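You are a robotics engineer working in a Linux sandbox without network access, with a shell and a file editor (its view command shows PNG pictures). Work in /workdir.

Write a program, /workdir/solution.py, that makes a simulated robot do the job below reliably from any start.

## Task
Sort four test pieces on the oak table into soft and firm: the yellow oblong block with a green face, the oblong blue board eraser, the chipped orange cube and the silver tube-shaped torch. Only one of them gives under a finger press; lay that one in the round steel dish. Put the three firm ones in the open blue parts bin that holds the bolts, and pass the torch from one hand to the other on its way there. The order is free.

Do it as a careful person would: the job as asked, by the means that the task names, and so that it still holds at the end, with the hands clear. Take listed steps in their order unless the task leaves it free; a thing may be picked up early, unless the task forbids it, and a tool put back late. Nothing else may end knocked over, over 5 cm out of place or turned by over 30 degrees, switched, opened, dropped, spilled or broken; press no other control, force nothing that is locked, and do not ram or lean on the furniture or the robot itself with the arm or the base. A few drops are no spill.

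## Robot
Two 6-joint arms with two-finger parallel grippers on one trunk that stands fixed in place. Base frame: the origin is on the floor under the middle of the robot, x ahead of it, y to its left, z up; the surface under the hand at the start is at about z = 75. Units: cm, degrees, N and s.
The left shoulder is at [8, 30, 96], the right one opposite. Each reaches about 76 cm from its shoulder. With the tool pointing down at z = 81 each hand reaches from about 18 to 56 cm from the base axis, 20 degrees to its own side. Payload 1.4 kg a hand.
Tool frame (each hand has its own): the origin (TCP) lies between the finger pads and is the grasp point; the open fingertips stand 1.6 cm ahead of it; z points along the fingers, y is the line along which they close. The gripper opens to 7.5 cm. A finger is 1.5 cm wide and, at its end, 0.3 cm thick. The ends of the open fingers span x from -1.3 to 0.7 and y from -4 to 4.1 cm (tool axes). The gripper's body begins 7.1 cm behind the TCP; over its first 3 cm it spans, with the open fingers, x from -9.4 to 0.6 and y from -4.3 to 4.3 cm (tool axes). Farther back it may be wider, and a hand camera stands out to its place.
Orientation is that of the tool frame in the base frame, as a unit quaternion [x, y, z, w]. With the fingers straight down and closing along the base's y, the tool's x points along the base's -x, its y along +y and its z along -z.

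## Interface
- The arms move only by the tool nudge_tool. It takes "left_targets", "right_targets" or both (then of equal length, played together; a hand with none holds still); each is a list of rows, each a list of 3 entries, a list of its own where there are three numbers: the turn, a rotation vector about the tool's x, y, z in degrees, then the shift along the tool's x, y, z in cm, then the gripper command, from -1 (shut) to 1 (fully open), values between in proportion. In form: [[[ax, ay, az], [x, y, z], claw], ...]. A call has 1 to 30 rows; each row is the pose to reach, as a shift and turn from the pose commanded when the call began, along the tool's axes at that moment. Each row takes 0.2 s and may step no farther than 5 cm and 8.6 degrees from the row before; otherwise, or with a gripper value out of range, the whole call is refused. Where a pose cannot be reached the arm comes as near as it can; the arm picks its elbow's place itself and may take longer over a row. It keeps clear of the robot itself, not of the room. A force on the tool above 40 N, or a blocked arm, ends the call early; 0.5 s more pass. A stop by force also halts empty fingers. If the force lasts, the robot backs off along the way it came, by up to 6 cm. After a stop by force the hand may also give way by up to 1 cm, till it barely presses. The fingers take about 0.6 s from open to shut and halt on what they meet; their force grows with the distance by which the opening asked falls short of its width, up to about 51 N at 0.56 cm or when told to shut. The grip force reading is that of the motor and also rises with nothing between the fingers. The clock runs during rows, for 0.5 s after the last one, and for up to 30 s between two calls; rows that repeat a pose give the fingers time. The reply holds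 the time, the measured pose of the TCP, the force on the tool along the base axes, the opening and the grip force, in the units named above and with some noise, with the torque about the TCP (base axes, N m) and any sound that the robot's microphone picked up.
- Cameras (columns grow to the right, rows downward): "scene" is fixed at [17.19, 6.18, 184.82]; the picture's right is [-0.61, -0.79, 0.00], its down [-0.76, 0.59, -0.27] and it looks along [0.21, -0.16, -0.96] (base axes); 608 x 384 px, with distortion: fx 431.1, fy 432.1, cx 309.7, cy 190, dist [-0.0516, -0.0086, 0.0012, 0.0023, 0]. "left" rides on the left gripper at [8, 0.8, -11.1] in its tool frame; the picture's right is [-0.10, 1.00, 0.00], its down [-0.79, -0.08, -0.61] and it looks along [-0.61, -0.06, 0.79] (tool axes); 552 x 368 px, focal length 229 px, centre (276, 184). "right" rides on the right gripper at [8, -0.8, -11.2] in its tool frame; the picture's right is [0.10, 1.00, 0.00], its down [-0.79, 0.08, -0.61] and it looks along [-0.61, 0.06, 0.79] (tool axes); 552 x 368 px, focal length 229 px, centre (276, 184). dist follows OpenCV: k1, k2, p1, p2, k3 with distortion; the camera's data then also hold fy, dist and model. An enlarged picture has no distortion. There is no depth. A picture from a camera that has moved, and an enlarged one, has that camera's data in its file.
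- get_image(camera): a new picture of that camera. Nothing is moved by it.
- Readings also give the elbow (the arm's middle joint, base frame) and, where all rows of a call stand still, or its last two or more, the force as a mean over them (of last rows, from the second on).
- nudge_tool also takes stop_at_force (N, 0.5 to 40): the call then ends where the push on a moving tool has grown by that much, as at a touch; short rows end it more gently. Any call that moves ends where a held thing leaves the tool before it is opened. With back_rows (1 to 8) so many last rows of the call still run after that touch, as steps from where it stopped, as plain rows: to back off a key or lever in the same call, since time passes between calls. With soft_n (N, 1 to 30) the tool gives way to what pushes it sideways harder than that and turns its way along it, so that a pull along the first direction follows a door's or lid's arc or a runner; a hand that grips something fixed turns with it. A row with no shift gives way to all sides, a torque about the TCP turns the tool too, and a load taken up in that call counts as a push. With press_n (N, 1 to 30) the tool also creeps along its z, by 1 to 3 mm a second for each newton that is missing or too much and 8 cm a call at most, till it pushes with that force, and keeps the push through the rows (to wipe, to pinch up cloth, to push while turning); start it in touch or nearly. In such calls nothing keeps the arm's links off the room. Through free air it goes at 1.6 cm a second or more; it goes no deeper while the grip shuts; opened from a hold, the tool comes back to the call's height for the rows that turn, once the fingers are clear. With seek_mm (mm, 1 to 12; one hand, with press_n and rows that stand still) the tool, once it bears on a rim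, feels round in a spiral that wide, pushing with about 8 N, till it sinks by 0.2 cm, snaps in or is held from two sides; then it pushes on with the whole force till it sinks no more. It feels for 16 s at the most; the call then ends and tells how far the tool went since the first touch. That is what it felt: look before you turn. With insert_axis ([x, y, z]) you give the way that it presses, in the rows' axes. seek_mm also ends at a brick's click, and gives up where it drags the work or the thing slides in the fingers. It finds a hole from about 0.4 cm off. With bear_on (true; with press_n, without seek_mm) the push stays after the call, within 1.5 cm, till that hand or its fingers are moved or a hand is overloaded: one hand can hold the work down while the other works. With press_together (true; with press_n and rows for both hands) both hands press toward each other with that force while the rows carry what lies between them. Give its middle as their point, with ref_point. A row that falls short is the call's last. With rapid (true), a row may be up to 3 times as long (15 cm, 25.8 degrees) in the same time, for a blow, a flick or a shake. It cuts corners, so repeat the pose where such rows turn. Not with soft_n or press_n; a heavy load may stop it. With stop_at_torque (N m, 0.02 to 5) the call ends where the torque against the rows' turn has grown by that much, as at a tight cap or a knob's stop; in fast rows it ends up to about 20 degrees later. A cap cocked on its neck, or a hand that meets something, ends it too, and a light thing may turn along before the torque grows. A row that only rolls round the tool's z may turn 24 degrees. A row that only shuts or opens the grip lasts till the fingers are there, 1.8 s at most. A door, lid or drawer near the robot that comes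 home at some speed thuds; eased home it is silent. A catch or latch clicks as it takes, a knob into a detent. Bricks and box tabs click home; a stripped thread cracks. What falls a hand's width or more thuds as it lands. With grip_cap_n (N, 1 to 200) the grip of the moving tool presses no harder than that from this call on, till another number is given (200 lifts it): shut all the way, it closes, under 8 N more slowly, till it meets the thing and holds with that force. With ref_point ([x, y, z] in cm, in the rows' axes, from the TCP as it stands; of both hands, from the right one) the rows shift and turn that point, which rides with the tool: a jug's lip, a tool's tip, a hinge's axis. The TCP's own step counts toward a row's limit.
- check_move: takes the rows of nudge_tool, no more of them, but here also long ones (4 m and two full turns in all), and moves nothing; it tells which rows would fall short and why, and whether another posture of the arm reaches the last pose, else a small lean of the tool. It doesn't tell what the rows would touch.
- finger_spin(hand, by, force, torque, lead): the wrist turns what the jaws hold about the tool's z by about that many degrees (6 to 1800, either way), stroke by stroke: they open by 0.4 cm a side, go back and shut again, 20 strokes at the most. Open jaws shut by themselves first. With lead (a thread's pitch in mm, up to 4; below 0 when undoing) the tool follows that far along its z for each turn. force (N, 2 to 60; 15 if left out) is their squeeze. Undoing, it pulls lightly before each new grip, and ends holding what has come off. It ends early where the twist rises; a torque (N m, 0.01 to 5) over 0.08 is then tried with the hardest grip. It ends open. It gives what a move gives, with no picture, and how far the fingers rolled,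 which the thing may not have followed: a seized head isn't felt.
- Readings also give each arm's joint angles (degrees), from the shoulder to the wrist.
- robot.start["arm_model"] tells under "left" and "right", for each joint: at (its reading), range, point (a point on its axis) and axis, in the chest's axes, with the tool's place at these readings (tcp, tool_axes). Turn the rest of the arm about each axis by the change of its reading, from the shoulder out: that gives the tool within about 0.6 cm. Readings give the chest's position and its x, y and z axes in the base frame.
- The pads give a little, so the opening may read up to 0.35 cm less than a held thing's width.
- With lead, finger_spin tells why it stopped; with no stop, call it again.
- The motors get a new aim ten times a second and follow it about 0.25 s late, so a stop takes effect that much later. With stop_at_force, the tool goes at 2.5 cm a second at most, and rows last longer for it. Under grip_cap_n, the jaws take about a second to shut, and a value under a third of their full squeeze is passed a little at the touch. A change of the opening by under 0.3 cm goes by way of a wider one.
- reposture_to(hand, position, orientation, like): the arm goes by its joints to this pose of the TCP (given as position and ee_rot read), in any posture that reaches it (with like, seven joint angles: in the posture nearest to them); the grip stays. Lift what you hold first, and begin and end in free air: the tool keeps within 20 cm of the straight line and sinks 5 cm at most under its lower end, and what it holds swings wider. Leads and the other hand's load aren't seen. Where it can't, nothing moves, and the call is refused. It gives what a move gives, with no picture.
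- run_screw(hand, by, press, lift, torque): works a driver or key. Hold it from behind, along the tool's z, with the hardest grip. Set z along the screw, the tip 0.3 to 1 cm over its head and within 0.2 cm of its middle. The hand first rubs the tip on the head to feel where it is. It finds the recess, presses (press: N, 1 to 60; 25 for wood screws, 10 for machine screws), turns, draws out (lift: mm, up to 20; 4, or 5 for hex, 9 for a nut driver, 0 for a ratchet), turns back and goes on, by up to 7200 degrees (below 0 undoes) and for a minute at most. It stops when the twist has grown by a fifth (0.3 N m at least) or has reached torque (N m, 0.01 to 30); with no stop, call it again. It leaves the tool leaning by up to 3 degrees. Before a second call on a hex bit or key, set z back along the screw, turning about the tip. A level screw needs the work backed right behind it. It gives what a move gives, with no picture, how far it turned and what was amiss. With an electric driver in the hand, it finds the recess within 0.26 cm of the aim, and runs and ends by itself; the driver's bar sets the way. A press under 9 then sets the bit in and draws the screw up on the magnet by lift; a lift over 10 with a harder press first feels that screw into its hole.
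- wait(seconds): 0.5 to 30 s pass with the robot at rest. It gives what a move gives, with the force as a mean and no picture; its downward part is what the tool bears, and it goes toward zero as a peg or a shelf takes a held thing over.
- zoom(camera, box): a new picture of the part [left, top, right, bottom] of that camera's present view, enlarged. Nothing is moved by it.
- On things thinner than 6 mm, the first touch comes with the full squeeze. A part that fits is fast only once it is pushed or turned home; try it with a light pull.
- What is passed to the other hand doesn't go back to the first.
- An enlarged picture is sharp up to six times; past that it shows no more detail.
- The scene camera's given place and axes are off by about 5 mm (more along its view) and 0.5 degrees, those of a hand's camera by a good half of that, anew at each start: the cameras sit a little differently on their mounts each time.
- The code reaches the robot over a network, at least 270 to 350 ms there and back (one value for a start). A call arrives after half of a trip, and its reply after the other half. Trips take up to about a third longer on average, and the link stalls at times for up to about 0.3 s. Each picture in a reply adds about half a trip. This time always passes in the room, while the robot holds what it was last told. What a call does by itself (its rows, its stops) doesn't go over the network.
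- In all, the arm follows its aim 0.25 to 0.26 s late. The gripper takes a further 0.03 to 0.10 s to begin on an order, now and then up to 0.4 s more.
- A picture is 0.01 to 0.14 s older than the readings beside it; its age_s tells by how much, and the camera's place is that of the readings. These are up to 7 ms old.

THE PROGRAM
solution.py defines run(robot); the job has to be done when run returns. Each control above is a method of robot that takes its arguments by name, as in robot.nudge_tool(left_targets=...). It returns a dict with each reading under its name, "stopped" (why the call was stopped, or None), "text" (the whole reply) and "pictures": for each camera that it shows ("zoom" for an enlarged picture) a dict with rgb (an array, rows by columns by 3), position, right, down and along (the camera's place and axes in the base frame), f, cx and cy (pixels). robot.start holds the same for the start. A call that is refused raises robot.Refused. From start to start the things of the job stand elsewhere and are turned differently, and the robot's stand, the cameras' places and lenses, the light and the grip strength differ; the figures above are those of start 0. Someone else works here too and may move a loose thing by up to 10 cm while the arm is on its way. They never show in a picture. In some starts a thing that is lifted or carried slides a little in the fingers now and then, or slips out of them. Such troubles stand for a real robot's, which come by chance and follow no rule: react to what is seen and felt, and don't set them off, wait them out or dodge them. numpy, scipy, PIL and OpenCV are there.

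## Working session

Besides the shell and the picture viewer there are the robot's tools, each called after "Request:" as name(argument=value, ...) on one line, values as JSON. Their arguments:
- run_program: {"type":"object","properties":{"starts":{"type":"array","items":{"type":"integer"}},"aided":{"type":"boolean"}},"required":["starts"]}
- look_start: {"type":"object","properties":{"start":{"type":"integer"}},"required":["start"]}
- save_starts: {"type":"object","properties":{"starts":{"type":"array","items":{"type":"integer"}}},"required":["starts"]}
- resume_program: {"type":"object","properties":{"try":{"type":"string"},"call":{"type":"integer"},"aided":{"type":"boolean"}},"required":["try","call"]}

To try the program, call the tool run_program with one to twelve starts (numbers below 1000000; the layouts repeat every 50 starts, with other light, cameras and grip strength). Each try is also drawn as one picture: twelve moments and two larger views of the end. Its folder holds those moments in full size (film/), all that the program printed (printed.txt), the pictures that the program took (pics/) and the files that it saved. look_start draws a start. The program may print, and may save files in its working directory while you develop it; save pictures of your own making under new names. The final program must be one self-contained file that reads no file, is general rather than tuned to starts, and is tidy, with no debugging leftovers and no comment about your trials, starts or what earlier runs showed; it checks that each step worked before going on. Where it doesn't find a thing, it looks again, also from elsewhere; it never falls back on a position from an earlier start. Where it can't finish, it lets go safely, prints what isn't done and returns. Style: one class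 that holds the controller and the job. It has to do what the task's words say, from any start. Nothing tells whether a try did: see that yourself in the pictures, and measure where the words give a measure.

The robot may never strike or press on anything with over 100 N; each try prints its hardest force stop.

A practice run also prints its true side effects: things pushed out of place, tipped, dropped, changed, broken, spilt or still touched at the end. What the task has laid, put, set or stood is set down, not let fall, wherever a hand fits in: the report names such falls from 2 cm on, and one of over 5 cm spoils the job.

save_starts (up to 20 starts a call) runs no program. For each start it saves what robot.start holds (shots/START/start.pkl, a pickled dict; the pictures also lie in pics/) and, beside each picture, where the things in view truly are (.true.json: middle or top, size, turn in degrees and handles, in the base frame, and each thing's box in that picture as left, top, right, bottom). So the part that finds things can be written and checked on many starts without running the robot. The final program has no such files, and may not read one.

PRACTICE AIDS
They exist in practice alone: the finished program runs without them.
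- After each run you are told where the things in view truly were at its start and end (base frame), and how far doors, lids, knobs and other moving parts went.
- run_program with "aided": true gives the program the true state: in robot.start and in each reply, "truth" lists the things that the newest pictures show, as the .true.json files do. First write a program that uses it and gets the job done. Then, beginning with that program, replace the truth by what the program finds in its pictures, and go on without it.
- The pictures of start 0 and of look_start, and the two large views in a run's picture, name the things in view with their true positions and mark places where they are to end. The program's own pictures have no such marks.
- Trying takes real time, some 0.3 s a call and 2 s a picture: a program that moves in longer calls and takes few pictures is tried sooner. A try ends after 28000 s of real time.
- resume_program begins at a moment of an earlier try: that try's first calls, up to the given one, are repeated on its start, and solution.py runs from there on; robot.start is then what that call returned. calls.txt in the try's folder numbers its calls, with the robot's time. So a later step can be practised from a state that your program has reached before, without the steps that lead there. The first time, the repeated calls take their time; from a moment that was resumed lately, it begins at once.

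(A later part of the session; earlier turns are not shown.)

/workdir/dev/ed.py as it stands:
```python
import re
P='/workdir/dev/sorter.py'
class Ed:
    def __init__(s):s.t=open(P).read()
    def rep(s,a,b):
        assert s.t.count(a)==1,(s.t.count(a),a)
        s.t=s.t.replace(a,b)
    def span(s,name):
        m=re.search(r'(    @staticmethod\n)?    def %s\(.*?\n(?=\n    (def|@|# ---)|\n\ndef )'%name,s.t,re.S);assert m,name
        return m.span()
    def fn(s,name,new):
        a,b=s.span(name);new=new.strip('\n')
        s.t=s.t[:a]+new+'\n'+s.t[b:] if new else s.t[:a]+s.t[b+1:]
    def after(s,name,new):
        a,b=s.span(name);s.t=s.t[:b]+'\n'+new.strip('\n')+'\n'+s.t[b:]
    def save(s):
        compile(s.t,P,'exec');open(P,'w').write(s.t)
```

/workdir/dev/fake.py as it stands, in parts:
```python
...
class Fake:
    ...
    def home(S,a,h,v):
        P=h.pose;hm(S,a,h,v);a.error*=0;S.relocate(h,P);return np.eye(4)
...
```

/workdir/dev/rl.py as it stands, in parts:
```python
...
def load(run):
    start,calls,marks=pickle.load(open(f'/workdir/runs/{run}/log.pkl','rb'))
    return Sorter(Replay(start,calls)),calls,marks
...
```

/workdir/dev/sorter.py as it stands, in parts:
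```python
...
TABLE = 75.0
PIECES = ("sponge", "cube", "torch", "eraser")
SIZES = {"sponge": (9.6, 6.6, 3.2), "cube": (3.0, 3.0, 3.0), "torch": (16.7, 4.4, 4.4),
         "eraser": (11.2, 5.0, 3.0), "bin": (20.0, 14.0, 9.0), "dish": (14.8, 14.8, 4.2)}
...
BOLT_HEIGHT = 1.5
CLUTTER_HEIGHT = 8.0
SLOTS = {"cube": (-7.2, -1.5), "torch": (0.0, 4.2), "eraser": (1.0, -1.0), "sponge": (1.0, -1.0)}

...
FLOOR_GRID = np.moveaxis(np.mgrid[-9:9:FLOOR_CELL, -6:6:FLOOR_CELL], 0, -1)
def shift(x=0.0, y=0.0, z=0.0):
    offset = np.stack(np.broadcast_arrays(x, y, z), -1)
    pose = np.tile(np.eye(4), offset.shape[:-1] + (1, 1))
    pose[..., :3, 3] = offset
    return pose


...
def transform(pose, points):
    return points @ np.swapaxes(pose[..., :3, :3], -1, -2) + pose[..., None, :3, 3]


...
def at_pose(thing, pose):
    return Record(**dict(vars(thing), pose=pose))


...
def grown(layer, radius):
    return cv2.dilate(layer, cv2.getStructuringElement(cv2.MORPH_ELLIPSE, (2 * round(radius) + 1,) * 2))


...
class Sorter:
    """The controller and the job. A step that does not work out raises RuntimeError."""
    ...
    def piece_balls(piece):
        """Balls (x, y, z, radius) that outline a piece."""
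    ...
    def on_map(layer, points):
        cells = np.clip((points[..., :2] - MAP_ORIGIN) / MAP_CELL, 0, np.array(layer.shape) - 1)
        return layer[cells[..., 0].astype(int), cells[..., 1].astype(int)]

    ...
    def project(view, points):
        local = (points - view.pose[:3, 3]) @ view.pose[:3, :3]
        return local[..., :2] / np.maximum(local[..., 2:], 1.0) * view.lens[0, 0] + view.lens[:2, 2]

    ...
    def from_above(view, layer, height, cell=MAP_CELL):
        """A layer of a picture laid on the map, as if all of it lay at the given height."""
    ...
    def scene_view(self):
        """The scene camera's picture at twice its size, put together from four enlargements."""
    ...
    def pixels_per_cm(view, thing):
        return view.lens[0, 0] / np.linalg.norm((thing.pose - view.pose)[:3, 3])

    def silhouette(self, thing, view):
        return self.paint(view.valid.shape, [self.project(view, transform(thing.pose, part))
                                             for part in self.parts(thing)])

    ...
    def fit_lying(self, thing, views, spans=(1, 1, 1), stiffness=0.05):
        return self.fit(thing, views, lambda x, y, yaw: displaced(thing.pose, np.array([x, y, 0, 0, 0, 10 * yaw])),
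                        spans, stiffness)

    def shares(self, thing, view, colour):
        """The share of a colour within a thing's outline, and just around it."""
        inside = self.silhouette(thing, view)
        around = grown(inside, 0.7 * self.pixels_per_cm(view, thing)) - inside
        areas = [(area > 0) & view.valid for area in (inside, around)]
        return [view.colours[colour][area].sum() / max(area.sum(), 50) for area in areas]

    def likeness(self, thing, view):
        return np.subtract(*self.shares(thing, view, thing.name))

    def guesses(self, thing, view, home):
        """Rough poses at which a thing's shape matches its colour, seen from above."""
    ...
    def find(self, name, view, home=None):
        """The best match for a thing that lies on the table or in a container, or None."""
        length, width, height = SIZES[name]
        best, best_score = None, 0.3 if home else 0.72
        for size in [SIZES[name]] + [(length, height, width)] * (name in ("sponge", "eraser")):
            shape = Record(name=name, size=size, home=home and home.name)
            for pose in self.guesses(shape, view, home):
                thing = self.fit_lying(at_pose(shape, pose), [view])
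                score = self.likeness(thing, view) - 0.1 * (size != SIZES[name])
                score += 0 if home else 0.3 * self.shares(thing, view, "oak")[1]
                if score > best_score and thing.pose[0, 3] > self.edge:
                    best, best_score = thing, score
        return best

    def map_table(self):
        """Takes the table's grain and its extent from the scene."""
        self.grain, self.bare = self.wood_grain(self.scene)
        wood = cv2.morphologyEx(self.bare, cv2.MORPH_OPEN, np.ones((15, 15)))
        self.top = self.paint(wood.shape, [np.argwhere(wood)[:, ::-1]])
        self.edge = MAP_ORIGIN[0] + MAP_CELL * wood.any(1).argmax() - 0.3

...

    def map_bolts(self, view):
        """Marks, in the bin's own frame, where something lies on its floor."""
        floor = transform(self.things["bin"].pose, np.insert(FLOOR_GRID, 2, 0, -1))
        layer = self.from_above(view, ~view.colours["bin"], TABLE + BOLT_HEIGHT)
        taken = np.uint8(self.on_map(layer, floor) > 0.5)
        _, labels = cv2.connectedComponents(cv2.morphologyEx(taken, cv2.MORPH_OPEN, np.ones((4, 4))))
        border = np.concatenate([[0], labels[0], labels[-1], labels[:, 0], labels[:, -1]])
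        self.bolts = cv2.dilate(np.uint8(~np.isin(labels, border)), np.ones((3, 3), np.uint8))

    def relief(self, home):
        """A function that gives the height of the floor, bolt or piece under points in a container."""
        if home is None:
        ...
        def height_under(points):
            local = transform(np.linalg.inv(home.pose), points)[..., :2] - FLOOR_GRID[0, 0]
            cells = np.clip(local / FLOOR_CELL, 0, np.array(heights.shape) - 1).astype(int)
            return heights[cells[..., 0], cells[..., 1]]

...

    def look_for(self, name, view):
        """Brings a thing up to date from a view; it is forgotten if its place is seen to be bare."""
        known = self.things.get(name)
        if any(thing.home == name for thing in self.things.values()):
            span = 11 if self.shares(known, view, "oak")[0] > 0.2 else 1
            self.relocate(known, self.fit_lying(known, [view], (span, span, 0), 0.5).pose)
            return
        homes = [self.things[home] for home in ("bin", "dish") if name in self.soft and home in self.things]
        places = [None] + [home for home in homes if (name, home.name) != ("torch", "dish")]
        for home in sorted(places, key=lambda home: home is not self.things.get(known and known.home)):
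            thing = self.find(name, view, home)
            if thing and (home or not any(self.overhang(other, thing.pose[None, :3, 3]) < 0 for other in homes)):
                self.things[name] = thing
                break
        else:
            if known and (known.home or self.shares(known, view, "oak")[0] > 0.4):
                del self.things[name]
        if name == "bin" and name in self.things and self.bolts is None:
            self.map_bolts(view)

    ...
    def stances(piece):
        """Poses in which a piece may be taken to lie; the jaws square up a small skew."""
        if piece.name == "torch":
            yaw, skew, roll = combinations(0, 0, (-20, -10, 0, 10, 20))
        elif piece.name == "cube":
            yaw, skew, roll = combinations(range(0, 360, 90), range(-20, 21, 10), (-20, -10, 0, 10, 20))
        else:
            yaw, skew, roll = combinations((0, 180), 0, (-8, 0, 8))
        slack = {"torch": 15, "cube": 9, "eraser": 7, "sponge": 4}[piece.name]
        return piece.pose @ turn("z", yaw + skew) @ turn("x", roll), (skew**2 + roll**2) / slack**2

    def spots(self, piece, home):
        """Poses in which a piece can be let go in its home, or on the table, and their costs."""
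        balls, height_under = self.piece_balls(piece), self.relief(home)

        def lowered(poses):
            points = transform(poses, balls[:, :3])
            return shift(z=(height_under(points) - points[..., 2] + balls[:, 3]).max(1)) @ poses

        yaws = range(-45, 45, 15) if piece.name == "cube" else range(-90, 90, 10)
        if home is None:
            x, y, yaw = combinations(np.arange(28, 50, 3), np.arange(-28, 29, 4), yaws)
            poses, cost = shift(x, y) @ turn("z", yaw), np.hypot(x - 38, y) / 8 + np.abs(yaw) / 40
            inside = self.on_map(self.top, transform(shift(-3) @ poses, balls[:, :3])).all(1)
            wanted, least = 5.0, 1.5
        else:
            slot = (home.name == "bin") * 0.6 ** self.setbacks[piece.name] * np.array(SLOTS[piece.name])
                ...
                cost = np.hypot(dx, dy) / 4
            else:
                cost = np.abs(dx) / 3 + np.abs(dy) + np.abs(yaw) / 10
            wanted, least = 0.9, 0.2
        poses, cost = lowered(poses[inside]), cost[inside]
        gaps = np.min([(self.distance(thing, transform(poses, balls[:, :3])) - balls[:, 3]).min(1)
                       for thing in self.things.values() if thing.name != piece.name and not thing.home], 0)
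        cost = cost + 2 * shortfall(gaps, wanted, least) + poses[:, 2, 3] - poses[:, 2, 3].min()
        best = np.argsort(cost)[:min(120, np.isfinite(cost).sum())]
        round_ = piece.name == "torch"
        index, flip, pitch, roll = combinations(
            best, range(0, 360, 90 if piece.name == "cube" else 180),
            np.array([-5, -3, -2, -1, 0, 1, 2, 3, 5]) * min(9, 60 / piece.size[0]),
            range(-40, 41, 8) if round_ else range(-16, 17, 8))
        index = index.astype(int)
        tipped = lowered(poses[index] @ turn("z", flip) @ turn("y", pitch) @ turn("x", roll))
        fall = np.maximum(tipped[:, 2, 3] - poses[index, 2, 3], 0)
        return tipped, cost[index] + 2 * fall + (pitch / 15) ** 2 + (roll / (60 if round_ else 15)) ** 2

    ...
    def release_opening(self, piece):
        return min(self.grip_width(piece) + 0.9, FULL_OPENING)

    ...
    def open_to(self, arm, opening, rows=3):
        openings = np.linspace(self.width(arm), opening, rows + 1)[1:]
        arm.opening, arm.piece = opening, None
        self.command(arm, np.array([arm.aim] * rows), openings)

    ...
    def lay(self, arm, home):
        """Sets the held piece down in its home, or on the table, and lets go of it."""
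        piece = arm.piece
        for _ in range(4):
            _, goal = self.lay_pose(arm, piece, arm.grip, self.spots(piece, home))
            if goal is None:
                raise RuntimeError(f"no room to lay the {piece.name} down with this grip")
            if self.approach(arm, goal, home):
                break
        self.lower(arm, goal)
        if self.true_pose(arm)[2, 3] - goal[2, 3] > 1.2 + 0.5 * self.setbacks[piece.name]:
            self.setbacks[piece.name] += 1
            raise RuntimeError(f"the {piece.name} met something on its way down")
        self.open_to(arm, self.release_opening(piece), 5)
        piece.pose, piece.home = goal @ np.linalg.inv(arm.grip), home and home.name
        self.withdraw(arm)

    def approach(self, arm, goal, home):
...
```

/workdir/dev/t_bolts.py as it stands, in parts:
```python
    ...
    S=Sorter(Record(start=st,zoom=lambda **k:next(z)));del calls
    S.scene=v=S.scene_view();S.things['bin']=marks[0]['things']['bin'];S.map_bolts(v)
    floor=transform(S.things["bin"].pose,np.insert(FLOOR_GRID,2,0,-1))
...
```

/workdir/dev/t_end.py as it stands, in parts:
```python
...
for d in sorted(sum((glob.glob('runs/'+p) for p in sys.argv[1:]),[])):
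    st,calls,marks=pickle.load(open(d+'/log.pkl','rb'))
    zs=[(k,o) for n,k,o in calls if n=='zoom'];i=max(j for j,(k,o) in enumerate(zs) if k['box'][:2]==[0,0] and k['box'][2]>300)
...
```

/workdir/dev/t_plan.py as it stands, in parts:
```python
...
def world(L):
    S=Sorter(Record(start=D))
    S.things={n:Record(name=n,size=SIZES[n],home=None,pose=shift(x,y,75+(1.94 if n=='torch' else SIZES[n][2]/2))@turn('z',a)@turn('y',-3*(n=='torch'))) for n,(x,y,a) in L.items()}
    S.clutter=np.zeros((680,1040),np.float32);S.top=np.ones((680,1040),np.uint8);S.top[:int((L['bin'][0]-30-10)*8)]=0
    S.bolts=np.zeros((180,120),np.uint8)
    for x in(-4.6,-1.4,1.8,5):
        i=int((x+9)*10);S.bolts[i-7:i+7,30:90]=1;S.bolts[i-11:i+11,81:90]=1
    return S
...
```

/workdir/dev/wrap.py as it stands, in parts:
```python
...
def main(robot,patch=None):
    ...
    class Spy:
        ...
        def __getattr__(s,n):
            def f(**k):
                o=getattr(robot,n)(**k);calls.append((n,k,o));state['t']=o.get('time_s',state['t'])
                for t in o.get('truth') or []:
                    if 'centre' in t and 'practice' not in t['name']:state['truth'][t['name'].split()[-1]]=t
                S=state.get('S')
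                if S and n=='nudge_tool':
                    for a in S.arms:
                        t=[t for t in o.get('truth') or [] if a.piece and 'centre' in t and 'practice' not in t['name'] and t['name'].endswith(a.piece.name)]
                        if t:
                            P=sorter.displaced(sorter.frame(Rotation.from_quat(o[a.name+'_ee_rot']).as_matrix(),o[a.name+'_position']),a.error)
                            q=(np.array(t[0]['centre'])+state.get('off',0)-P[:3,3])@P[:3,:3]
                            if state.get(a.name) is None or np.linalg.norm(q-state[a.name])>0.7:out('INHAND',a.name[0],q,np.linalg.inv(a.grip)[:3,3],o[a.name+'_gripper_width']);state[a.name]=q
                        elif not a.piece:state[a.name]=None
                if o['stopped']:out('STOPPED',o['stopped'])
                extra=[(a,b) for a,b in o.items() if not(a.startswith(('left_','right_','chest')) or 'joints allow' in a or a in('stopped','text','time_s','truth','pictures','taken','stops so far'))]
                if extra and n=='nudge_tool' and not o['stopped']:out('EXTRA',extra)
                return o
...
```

View /workdir/view/end.png

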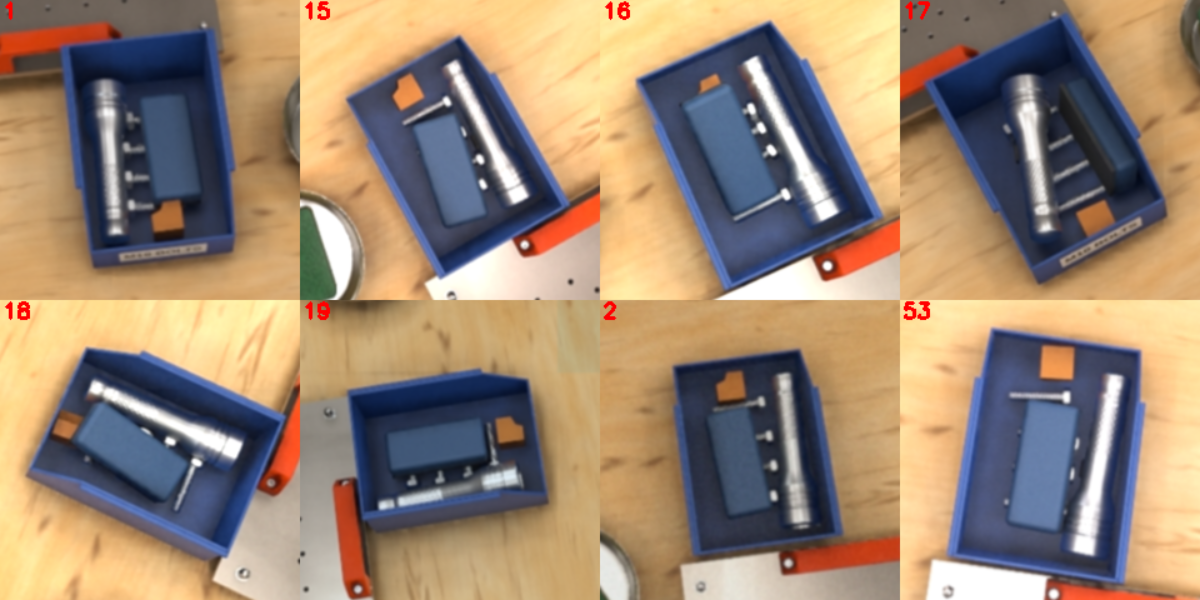

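```bash
cd /workdir/dev; python - <<'E'
from ed import Ed
e=Ed()
e.rep('"torch": (0.0, 4.2)','"torch": (0.0, 4.0)')
e.fn('map_bolts','''
    def map_bolts(self, view):
        """Marks, in the bin's own frame and with a margin, where something lies on its floor."""
        floor = transform(self.things["bin"].pose, np.insert(FLOOR_GRID, 2, 0, -1))
        not_blue, red = (self.on_map(self.from_above(view, layer, TABLE + BOLT_HEIGHT), floor)
                         for layer in (~view.colours["bin"], view.rgb[..., 0]))
        taken = np.uint8((not_blue > 0.5) | (red > 1.6 * np.median(red)))
        _, labels = cv2.connectedComponents(cv2.morphologyEx(taken, cv2.MORPH_OPEN, np.ones((4, 4))))
        border = np.concatenate([[0], labels[0], labels[-1], labels[:, 0], labels[:, -1]])
        self.bolts = grown(np.uint8(~np.isin(labels, border)), 3)
''')
e.rep("""            elif piece.name == "cube":
                cost = np.hypot(dx, dy) / 4
            else:
                cost = np.abs(dx) / 3 + np.abs(dy) + np.abs(yaw) / 10
""","""            elif piece.name == "cube":
                cost = np.hypot(dx, dy) / 4
            else:
                cost = np.abs(dx) / 3 + np.abs(dy) * (2.5 if round_ else 0.7) + np.abs(yaw) / 10
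""")
e.rep("""        balls, height_under = self.piece_balls(piece), self.relief(home)

        def lowered(poses):
            points = transform(poses, balls[:, :3])
            return shift(z=(height_under(points) - points[..., 2] + balls[:, 3]).max(1)) @ poses
""","""        balls, height_under, round_ = self.piece_balls(piece), self.relief(home), piece.name == "torch"

        def air_under(poses, balls):
            points = transform(poses, balls[:, :3])
            return (points[..., 2] - balls[:, 3] - height_under(points)).min(1)

        def lowered(poses):
            return shift(z=-air_under(poses, balls)) @ poses
""")
e.rep("""        best = np.argsort(cost)[:min(120, np.isfinite(cost).sum())]
        round_ = piece.name == "torch"
""","""        if not round_:  # it tips over unless each quarter of it is borne
            quarters = [balls[(balls[:, :2] * (x, y) > 0.3).all(1)] for x in (-1, 1) for y in (-1, 1)]
            cost += 1.5 * np.max([air_under(poses, quarter) for quarter in quarters], 0)
        best = np.argsort(cost)[:min(120, np.isfinite(cost).sum())]
""")
e.rep("""                score += 0 if home else 0.3 * self.shares(thing, view, "oak")[1]
""","""                if not home:
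                    score += 0.3 * self.shares(thing, view, "oak")[1]
                    score -= 0.7 * self.cut_off(thing, view) * (name in PIECES)
""")
e.after('likeness','''
    def cut_off(self, thing, view):
        """The share of a thing that lies at or beyond the border of a picture."""
        pixels = self.project(view, transform(thing.pose, self.piece_balls(thing)[:, :3]))
        to_border = np.minimum(pixels, view.valid.shape[::-1] - pixels).min(1)
        return np.mean(to_border < self.pixels_per_cm(view, thing))
''')
e.rep("""            if known and (known.home or self.shares(known, view, "oak")[0] > 0.4):
                del self.things[name]
""","""            if known and self.is_bare(known, view):
                del self.things[name]
""")
e.after('look_for','''
    def is_bare(self, thing, view):
        """Whether the place of a thing that was not found shows the table, or is covered by no piece."""
        if not thing.home:
            return self.shares(thing, view, "oak")[0] > 0.4
        return not any((self.silhouette(thing, view) & self.silhouette(other, view)).any()
                       for other in self.things.values() if other is not thing and other.home)
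''')
e.rep("""        self.open_to(arm, self.release_opening(piece), 5)
        piece.pose, piece.home = goal @ np.linalg.inv(arm.grip), home and home.name
""","""        piece.pose, piece.home = goal @ np.linalg.inv(arm.grip), home and home.name
        self.open_to(arm, self.release_opening(piece), 5)
""")
e.save()
E
cd /workdir; sed -i 's/S.bolts\[i-7:i+7,30:90\]=1;S.bolts\[i-11:i+11,81:90\]=1/S.bolts[i-7:i+7,28:93]=1;S.bolts[i-10:i+10,79:93]=1/' dev/t_plan.py
(python dev/t_plan.py 0 2 3 5 6 11 > /tmp/a.txt &  python dev/t_plan.py 8 12 16 17 18 19 > /tmp/b.txt; wait); cat /tmp/a.txt /tmp/b.txt | grep -v sponge
```

```text
0 cube 0.2 left s0.0 lean20 take 0.0 lay 0.1 [-7.2 -1.  76.8] [0. 0. 0.] gap 1.0 t0
0 torch 7.8 left s-3.5 lean10f take 0.0 meet 2.9 [39.1 -1.6 88.1] z[-0.3 -0.8 -0.5] -> s1.0 lean20 lay 3.9 [ 0.   3.  78.9] [ 0. -7. 32.] gap 0.9 t7
0 eraser 2.5 left s-1.7 lean28 take 0.0 lay 1.9 [ 1.  -1.  78.6] [ 0.  0. -8.] gap 0.7 t2
2 cube 0.5 left s0.0 lean20 take 0.2 lay 0.3 [-7.2 -1.  76.8] [0. 0. 0.] gap 1.0 t1
2 torch 9.1 left s1.0 lean10 take 0.0 meet 2.8 [40.8  0.6 85.1] z[ 0.6 -0.7 -0.5] -> s-3.5 lean40 lay 4.6 [ 0.   3.  79.3] [ 0.  4. 32.] gap 0.9 t10
2 eraser 4.3 left s0.0 lean35 take 1.3 lay 2.5 [ 1.  -1.  78.6] [ 0.  0. -8.] gap 0.6 t2
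3 cube 2.7 left s0.0 lean20 take 2.5 lay 0.1 [-7.2 -1.  76.8] [0. 0. 0.] gap 1.0 t1
3 torch 8.5 left s1.0 lean10 take 0.0 meet 3.9 [36.9  0.4 88.1] z[ 0.4 -0.9 -0.3] -> s-3.5 lean30 lay 3.4 [ 0.   3.  78.9] [ 0.  0. 24.] gap 1.0 t7
3 eraser 2.5 left s-1.7 lean28 take 0.0 lay 1.9 [ 1.  -1.  78.6] [ 0.  0. -8.] gap 0.7 t2
5 cube 5.5 right s0.0 lean42 take 0.4 lay 4.3 [-7.2  0.5 77.3] [15.  9. 16.] gap 0.7 t1
5 torch 9.5 left s1.0 lean10 take 0.0 meet 2.8 [40.8  0.6 85.1] z[ 0.6 -0.7 -0.5] -> s-3.5 lean40 lay 5.0 [ 0.   3.  79.8] [ 0.  0. 32.] gap 0.8 t6
5 eraser 3.0 left s0.0 lean35 take 0.0 lay 2.5 [ 1.  -1.  78.6] [ 0.  0. -8.] gap 0.6 t2
6 cube 0.8 right s0.0 lean28 take 0.0 lay 0.6 [-7.2 -1.5 76.8] [0. 0. 0.] gap 0.7 t1
6 torch 8.8 left s1.0 lean10 take 0.0 meet 4.1 [45.   0.2 92. ] z[ 0.2 -1.  -0. ] -> s-3.5 lean30 lay 3.4 [ 0.   3.  78.9] [ 0.  0. 24.] gap 1.0 t11
6 eraser 3.6 right s0.0 lean48 take 0.0 lay 2.4 [ 1.  -1.  78.3] [-10.   0.   0.] gap 0.6 t3
11 cube 2.1 left s0.0 lean-10 take 0.0 lay 1.5 [-7.2 -1.5 77.1] [ 0. -9. -8.] gap 1.3 t0
11 torch 7.9 left s-3.5 lean10f take 0.0 meet 3.4 [29.4 -2.4 92.1] z[ 0.5 -0.7 -0.5] -> s1.0 lean20 lay 3.4 [ 0.   3.  78.6] [-0. -4. 24.] gap 1.0 t7
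11 eraser 5.9 left s-3.4 lean10 take 2.5 lay 1.5 [ 0.3 -1.  78.6] [ 0.  0. -8.] gap 0.8 t1
8 cube 0.8 right s0.0 lean28 take 0.0 lay 0.6 [-7.2 -1.5 76.8] [0. 0. 0.] gap 0.7 t1
8 torch 8.8 left s-3.5 lean30f take 0.2 meet 3.7 [35.1 -1.6 88.1] z[ 0.  -1.  -0.2] -> s1.0 lean30 lay 3.4 [ 0.   3.  78.9] [ 0.  0. 24.] gap 1.0 t11
8 eraser 3.5 left s0.0 lean20 take 2.0 lay 1.5 [ 1.  -1.  78.6] [ 0.  0. -8.] gap 0.7 t1
12 cube 0.9 left s0.0 lean28 take 0.0 lay 0.7 [-7.2 -1.5 76.8] [0. 0. 0.] gap 0.7 t1
12 torch 8.3 left s1.0 lean10 take 0.0 meet 2.8 [44.8  0.6 85.1] z[ 0.6 -0.7 -0.5] -> s-3.5 lean40 lay 3.8 [ 0.   3.  79.2] [ 0.  4. 24.] gap 1.0 t6
12 eraser 3.4 left s0.0 lean48 take 0.0 lay 2.2 [ 1.  -1.  78.3] [-10.   0.   0.] gap 0.6 t3
16 cube 0.8 right s0.0 lean28 take 0.0 lay 0.6 [-7.2 -1.5 76.8] [0. 0. 0.] gap 0.7 t1
16 torch 8.6 left s-3.5 lean20f take 0.0 meet 3.6 [36.9 -1.6 88.1] z[ 0.2 -1.  -0.2] -> s1.0 lean30 lay 3.7 [ 0.   3.  78.9] [ 0. -7. 24.] gap 1.0 t7
16 eraser 3.6 right s0.0 lean48 take 0.0 lay 2.4 [ 1.  -1.  78.3] [-10.   0.   0.] gap 0.6 t2
17 cube 0.8 left s0.0 lean28 take 0.0 lay 0.6 [-7.2 -1.5 76.8] [0. 0. 0.] gap 0.7 t1
17 torch 8.5 left s1.0 lean10 take 0.0 meet 3.9 [36.9  0.4 88.1] z[ 0.4 -0.9 -0.3] -> s-3.5 lean30 lay 3.4 [ 0.   3.  78.9] [ 0.  0. 24.] gap 1.0 t7
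17 eraser 2.5 left s-1.7 lean28 take 0.0 lay 1.9 [ 1.  -1.  78.6] [ 0.  0. -8.] gap 0.7 t2
18 cube 0.9 left s0.0 lean28 take 0.0 lay 0.7 [-7.2 -1.5 76.8] [0. 0. 0.] gap 0.7 t1
18 torch 8.7 left s1.0 lean10 take 0.0 meet 2.8 [44.8  0.6 85.1] z[ 0.6 -0.7 -0.5] -> s-3.5 lean40 lay 3.8 [ 0.   3.  79.2] [ 0.  4. 24.] gap 1.0 t6
18 eraser 3.4 left s0.0 lean48 take 0.0 lay 2.2 [ 1.  -1.  78.3] [-10.   0.   0.] gap 0.6 t2
19 cube 0.9 left s0.0 lean28 take 0.0 lay 0.7 [-7.2 -1.5 76.8] [0. 0. 0.] gap 0.7 t1
19 torch 8.4 left s-3.5 lean10f take 0.0 meet 2.8 [42.9  1.9 85.1] z[ 0.6 -0.7 -0.5] -> s1.0 lean40f lay 3.9 [ 0.   3.  78.9] [180.   0. -24.] gap 0.8 t6
19 eraser 3.4 left s0.0 lean48 take 0.0 lay 2.2 [ 1.  -1.  78.3] [-10.   0.   0.] gap 0.6 t3
```

```bash
cd /workdir; cat > dev/t_false.py <<'E'
import sys;sys.path.insert(0,'dev')
import pickle,glob,os,numpy as np,cv2
from sorter import *
cv2.setNumThreads(1)
np.set_printoptions(precision=0,suppress=True)
def scores(S,name,view):
    l,w,h=SIZES[name];out=[]
    for size in [SIZES[name]]+[(l,h,w)]*(name in("sponge","eraser")):
        shape=Record(name=name,size=size,home=None)
        for pose in S.guesses(shape,view,None):
            t=S.fit_lying(at_pose(shape,pose),[view])
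            sc=S.likeness(t,view)-.1*(size!=SIZES[name])+.3*S.shares(t,view,'oak')[1]-(.7*S.cut_off(t,view) if name in PIECES else 0)
            if t.pose[0,3]>S.edge:out.append((sc,t.pose[:2,3]))
    return out
for d in sorted(sum((glob.glob('runs/'+p) for p in sys.argv[1:]),[])):
    st,calls,marks=pickle.load(open(d+'/log.pkl','rb'))
    zs=[(k,o) for n,k,o in calls if n=='zoom'];I=[j for j,(k,o) in enumerate(zs) if k['box'][:2]==[0,0] and k['box'][2]>300]
    del calls;line_=d[5:]
    for i in(I[0],I[-1]):
        z=iter([o for k,o in zs[i:]]);T={}
        for k,o in zs[i:i+4]:
            for t in o['truth']:
                if 'centre' in t and 'practice' not in t['name']:T[t['name'].split()[-1]]=t['centre'][:2]
        S=Sorter(Record(start=st,zoom=lambda **k:next(z)))
        S.scene=v=S.scene_view();S.map_table();line_+=' |'
        for n in (SIZES if i==I[0] else PIECES):
            r=scores(S,n,v)
            if i==I[0]:line_+=f" {n[0]} {max([s for s,p in r if n in T and np.hypot(*(p-T[n]))<3],default=0):.2f}"
            else:
                f=max([(s,tuple(p)) for s,p in r if not(n in T and np.hypot(*(p-T[n]))<3)],default=(0,))
                if f[0]>.3:line_+=f" {n[0]} {f[0]:.2f}{np.array(f[1])}"
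    print(line_,flush=True)
E
(python dev/t_false.py '013*' 010_start0 010_start4 > /tmp/a.txt &  python dev/t_false.py '012*' 010_start5 010_start6 010_start11 > /tmp/b.txt; wait); cat /tmp/a.txt /tmp/b.txt
```

```text
010_start0 | s 1.23 c 0.94 t 0.98 e 1.09 b 0.00 d 0.00 | s 0.35[49. 48.] t 0.60[ 33. -58.]
010_start4 | s 1.19 c 0.90 t 0.99 e 1.06 b 0.00 d 0.00 | s 0.54[ 51. -27.] t 0.58[ 28. -62.] e 0.43[ 82. -46.]
013_start1 | s 1.23 c 1.06 t 1.02 e 1.07 b 0.00 d 0.00 | s 0.35[49. 48.] t 0.64[ 33. -55.]
013_start15 | s 1.20 c 1.13 t 0.93 e 1.02 b 0.00 d 0.00 | s 0.37[53. 40.] t 0.63[ 33. -62.]
013_start16 | s 1.18 c 1.07 t 0.93 e 1.06 b 0.00 d 0.00 | s 0.38[59. 39.] t 0.61[ 62. -28.]
013_start17 | s 1.17 c 1.11 t 0.97 e 1.07 b 0.00 d 0.00 | s 0.40[ 57. -17.] t 0.60[ 33. -58.]
013_start18 | s 1.26 c 1.09 t 0.98 e 1.04 b 0.00 d 0.00 | s 0.37[59. 44.] t 0.62[ 64. -26.]
013_start19 | s 1.21 c 1.06 t 0.94 e 1.08 b 0.00 d 0.00 | s 0.41[ 71. -22.] t 0.64[ 39. -59.] e 0.36[ 92. -42.]
013_start2 | s 1.16 c 1.06 t 0.91 e 1.07 b 0.00 d 0.00 | s 0.40[60. 51.] t 0.59[68. -9.]
013_start53 | s 1.19 c 1.10 t 0.97 e 1.06 b 0.00 d 0.00 | s 0.36[54. 45.] t 0.55[68. 35.]
010_start11 | s 1.22 c 0.98 t 0.98 e 1.03 b 0.00 d 0.00 | s 0.37[47. 44.] t 0.60[ 39. -10.]
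010_start5 | s 1.22 c 1.10 t 0.96 e 1.05 b 0.00 d 0.00 | s 0.37[59. 49.] t 0.64[ 38. -50.]
010_start6 | s 1.24 c 1.05 t 0.98 e 1.13 b 0.00 d 0.00 | s 0.38[62. 45.] t 0.67[ 38. -62.]
012_start10 | s 1.21 c 0.98 t 0.96 e 1.07 b 0.00 d 0.00 | s 0.52[ 64. -19.] t 0.57[ 34. -52.] e 0.36[ 87. -38.]
012_start12 | s 1.25 c 1.04 t 0.98 e 1.11 b 0.00 d 0.00 | s 0.33[ 54. -17.] t 0.62[ 55. -11.] e 0.42[ 93. -46.]
012_start13 | s 1.20 c 1.04 t 1.02 e 1.05 b 0.00 d 0.00 | s 0.44[ 50. -17.] t 0.59[ 55. -12.] e 0.42[ 85. -37.]
012_start14 | s 1.22 c 1.11 t 0.98 e 1.08 b 0.00 d 0.00 | s 0.36[ 58. -16.] t 0.57[ 32. -52.] e 0.40[ 87. -37.]
012_start3 | s 1.23 c 1.08 t 0.98 e 1.03 b 0.00 d 0.00 | s 0.37[54. 44.] t 0.65[ 32. -55.]
012_start7 | s 1.20 c 1.07 t 0.97 e 0.96 b 0.00 d 0.00 | s 0.40[55. 39.] t 0.60[ 67. -31.]
012_start8 | s 1.21 c 1.10 t 1.01 e 1.00 b 0.00 d 0.00 | s 0.53[ 51. -20.] t 0.59[ 56. -10.] e 0.39[ 85. -58.]
012_start9 | s 1.24 c 1.12 t 0.98 e 1.08 b 0.00 d 0.00 | s 0.53[ 59. -15.] t 0.59[ 54. -24.]
```

```bash
cd /workdir/dev; python - <<'E'
from ed import Ed
e=Ed()
e.rep('''best, best_score = None, 0.3 if home else 0.72''','''best, best_score = None, 0.3 if home else 0.77 if name == "torch" else 0.72''')
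e.save()
E
python fake.py 53; cp sorter.py sorter_v5.py; rm -rf ../runs/00[1-9]*/log.pkl; df -h /workdir | tail -1
```

```text
All four pieces are sorted.
/dev/vda        252G  3.8G   78G   5% /
```

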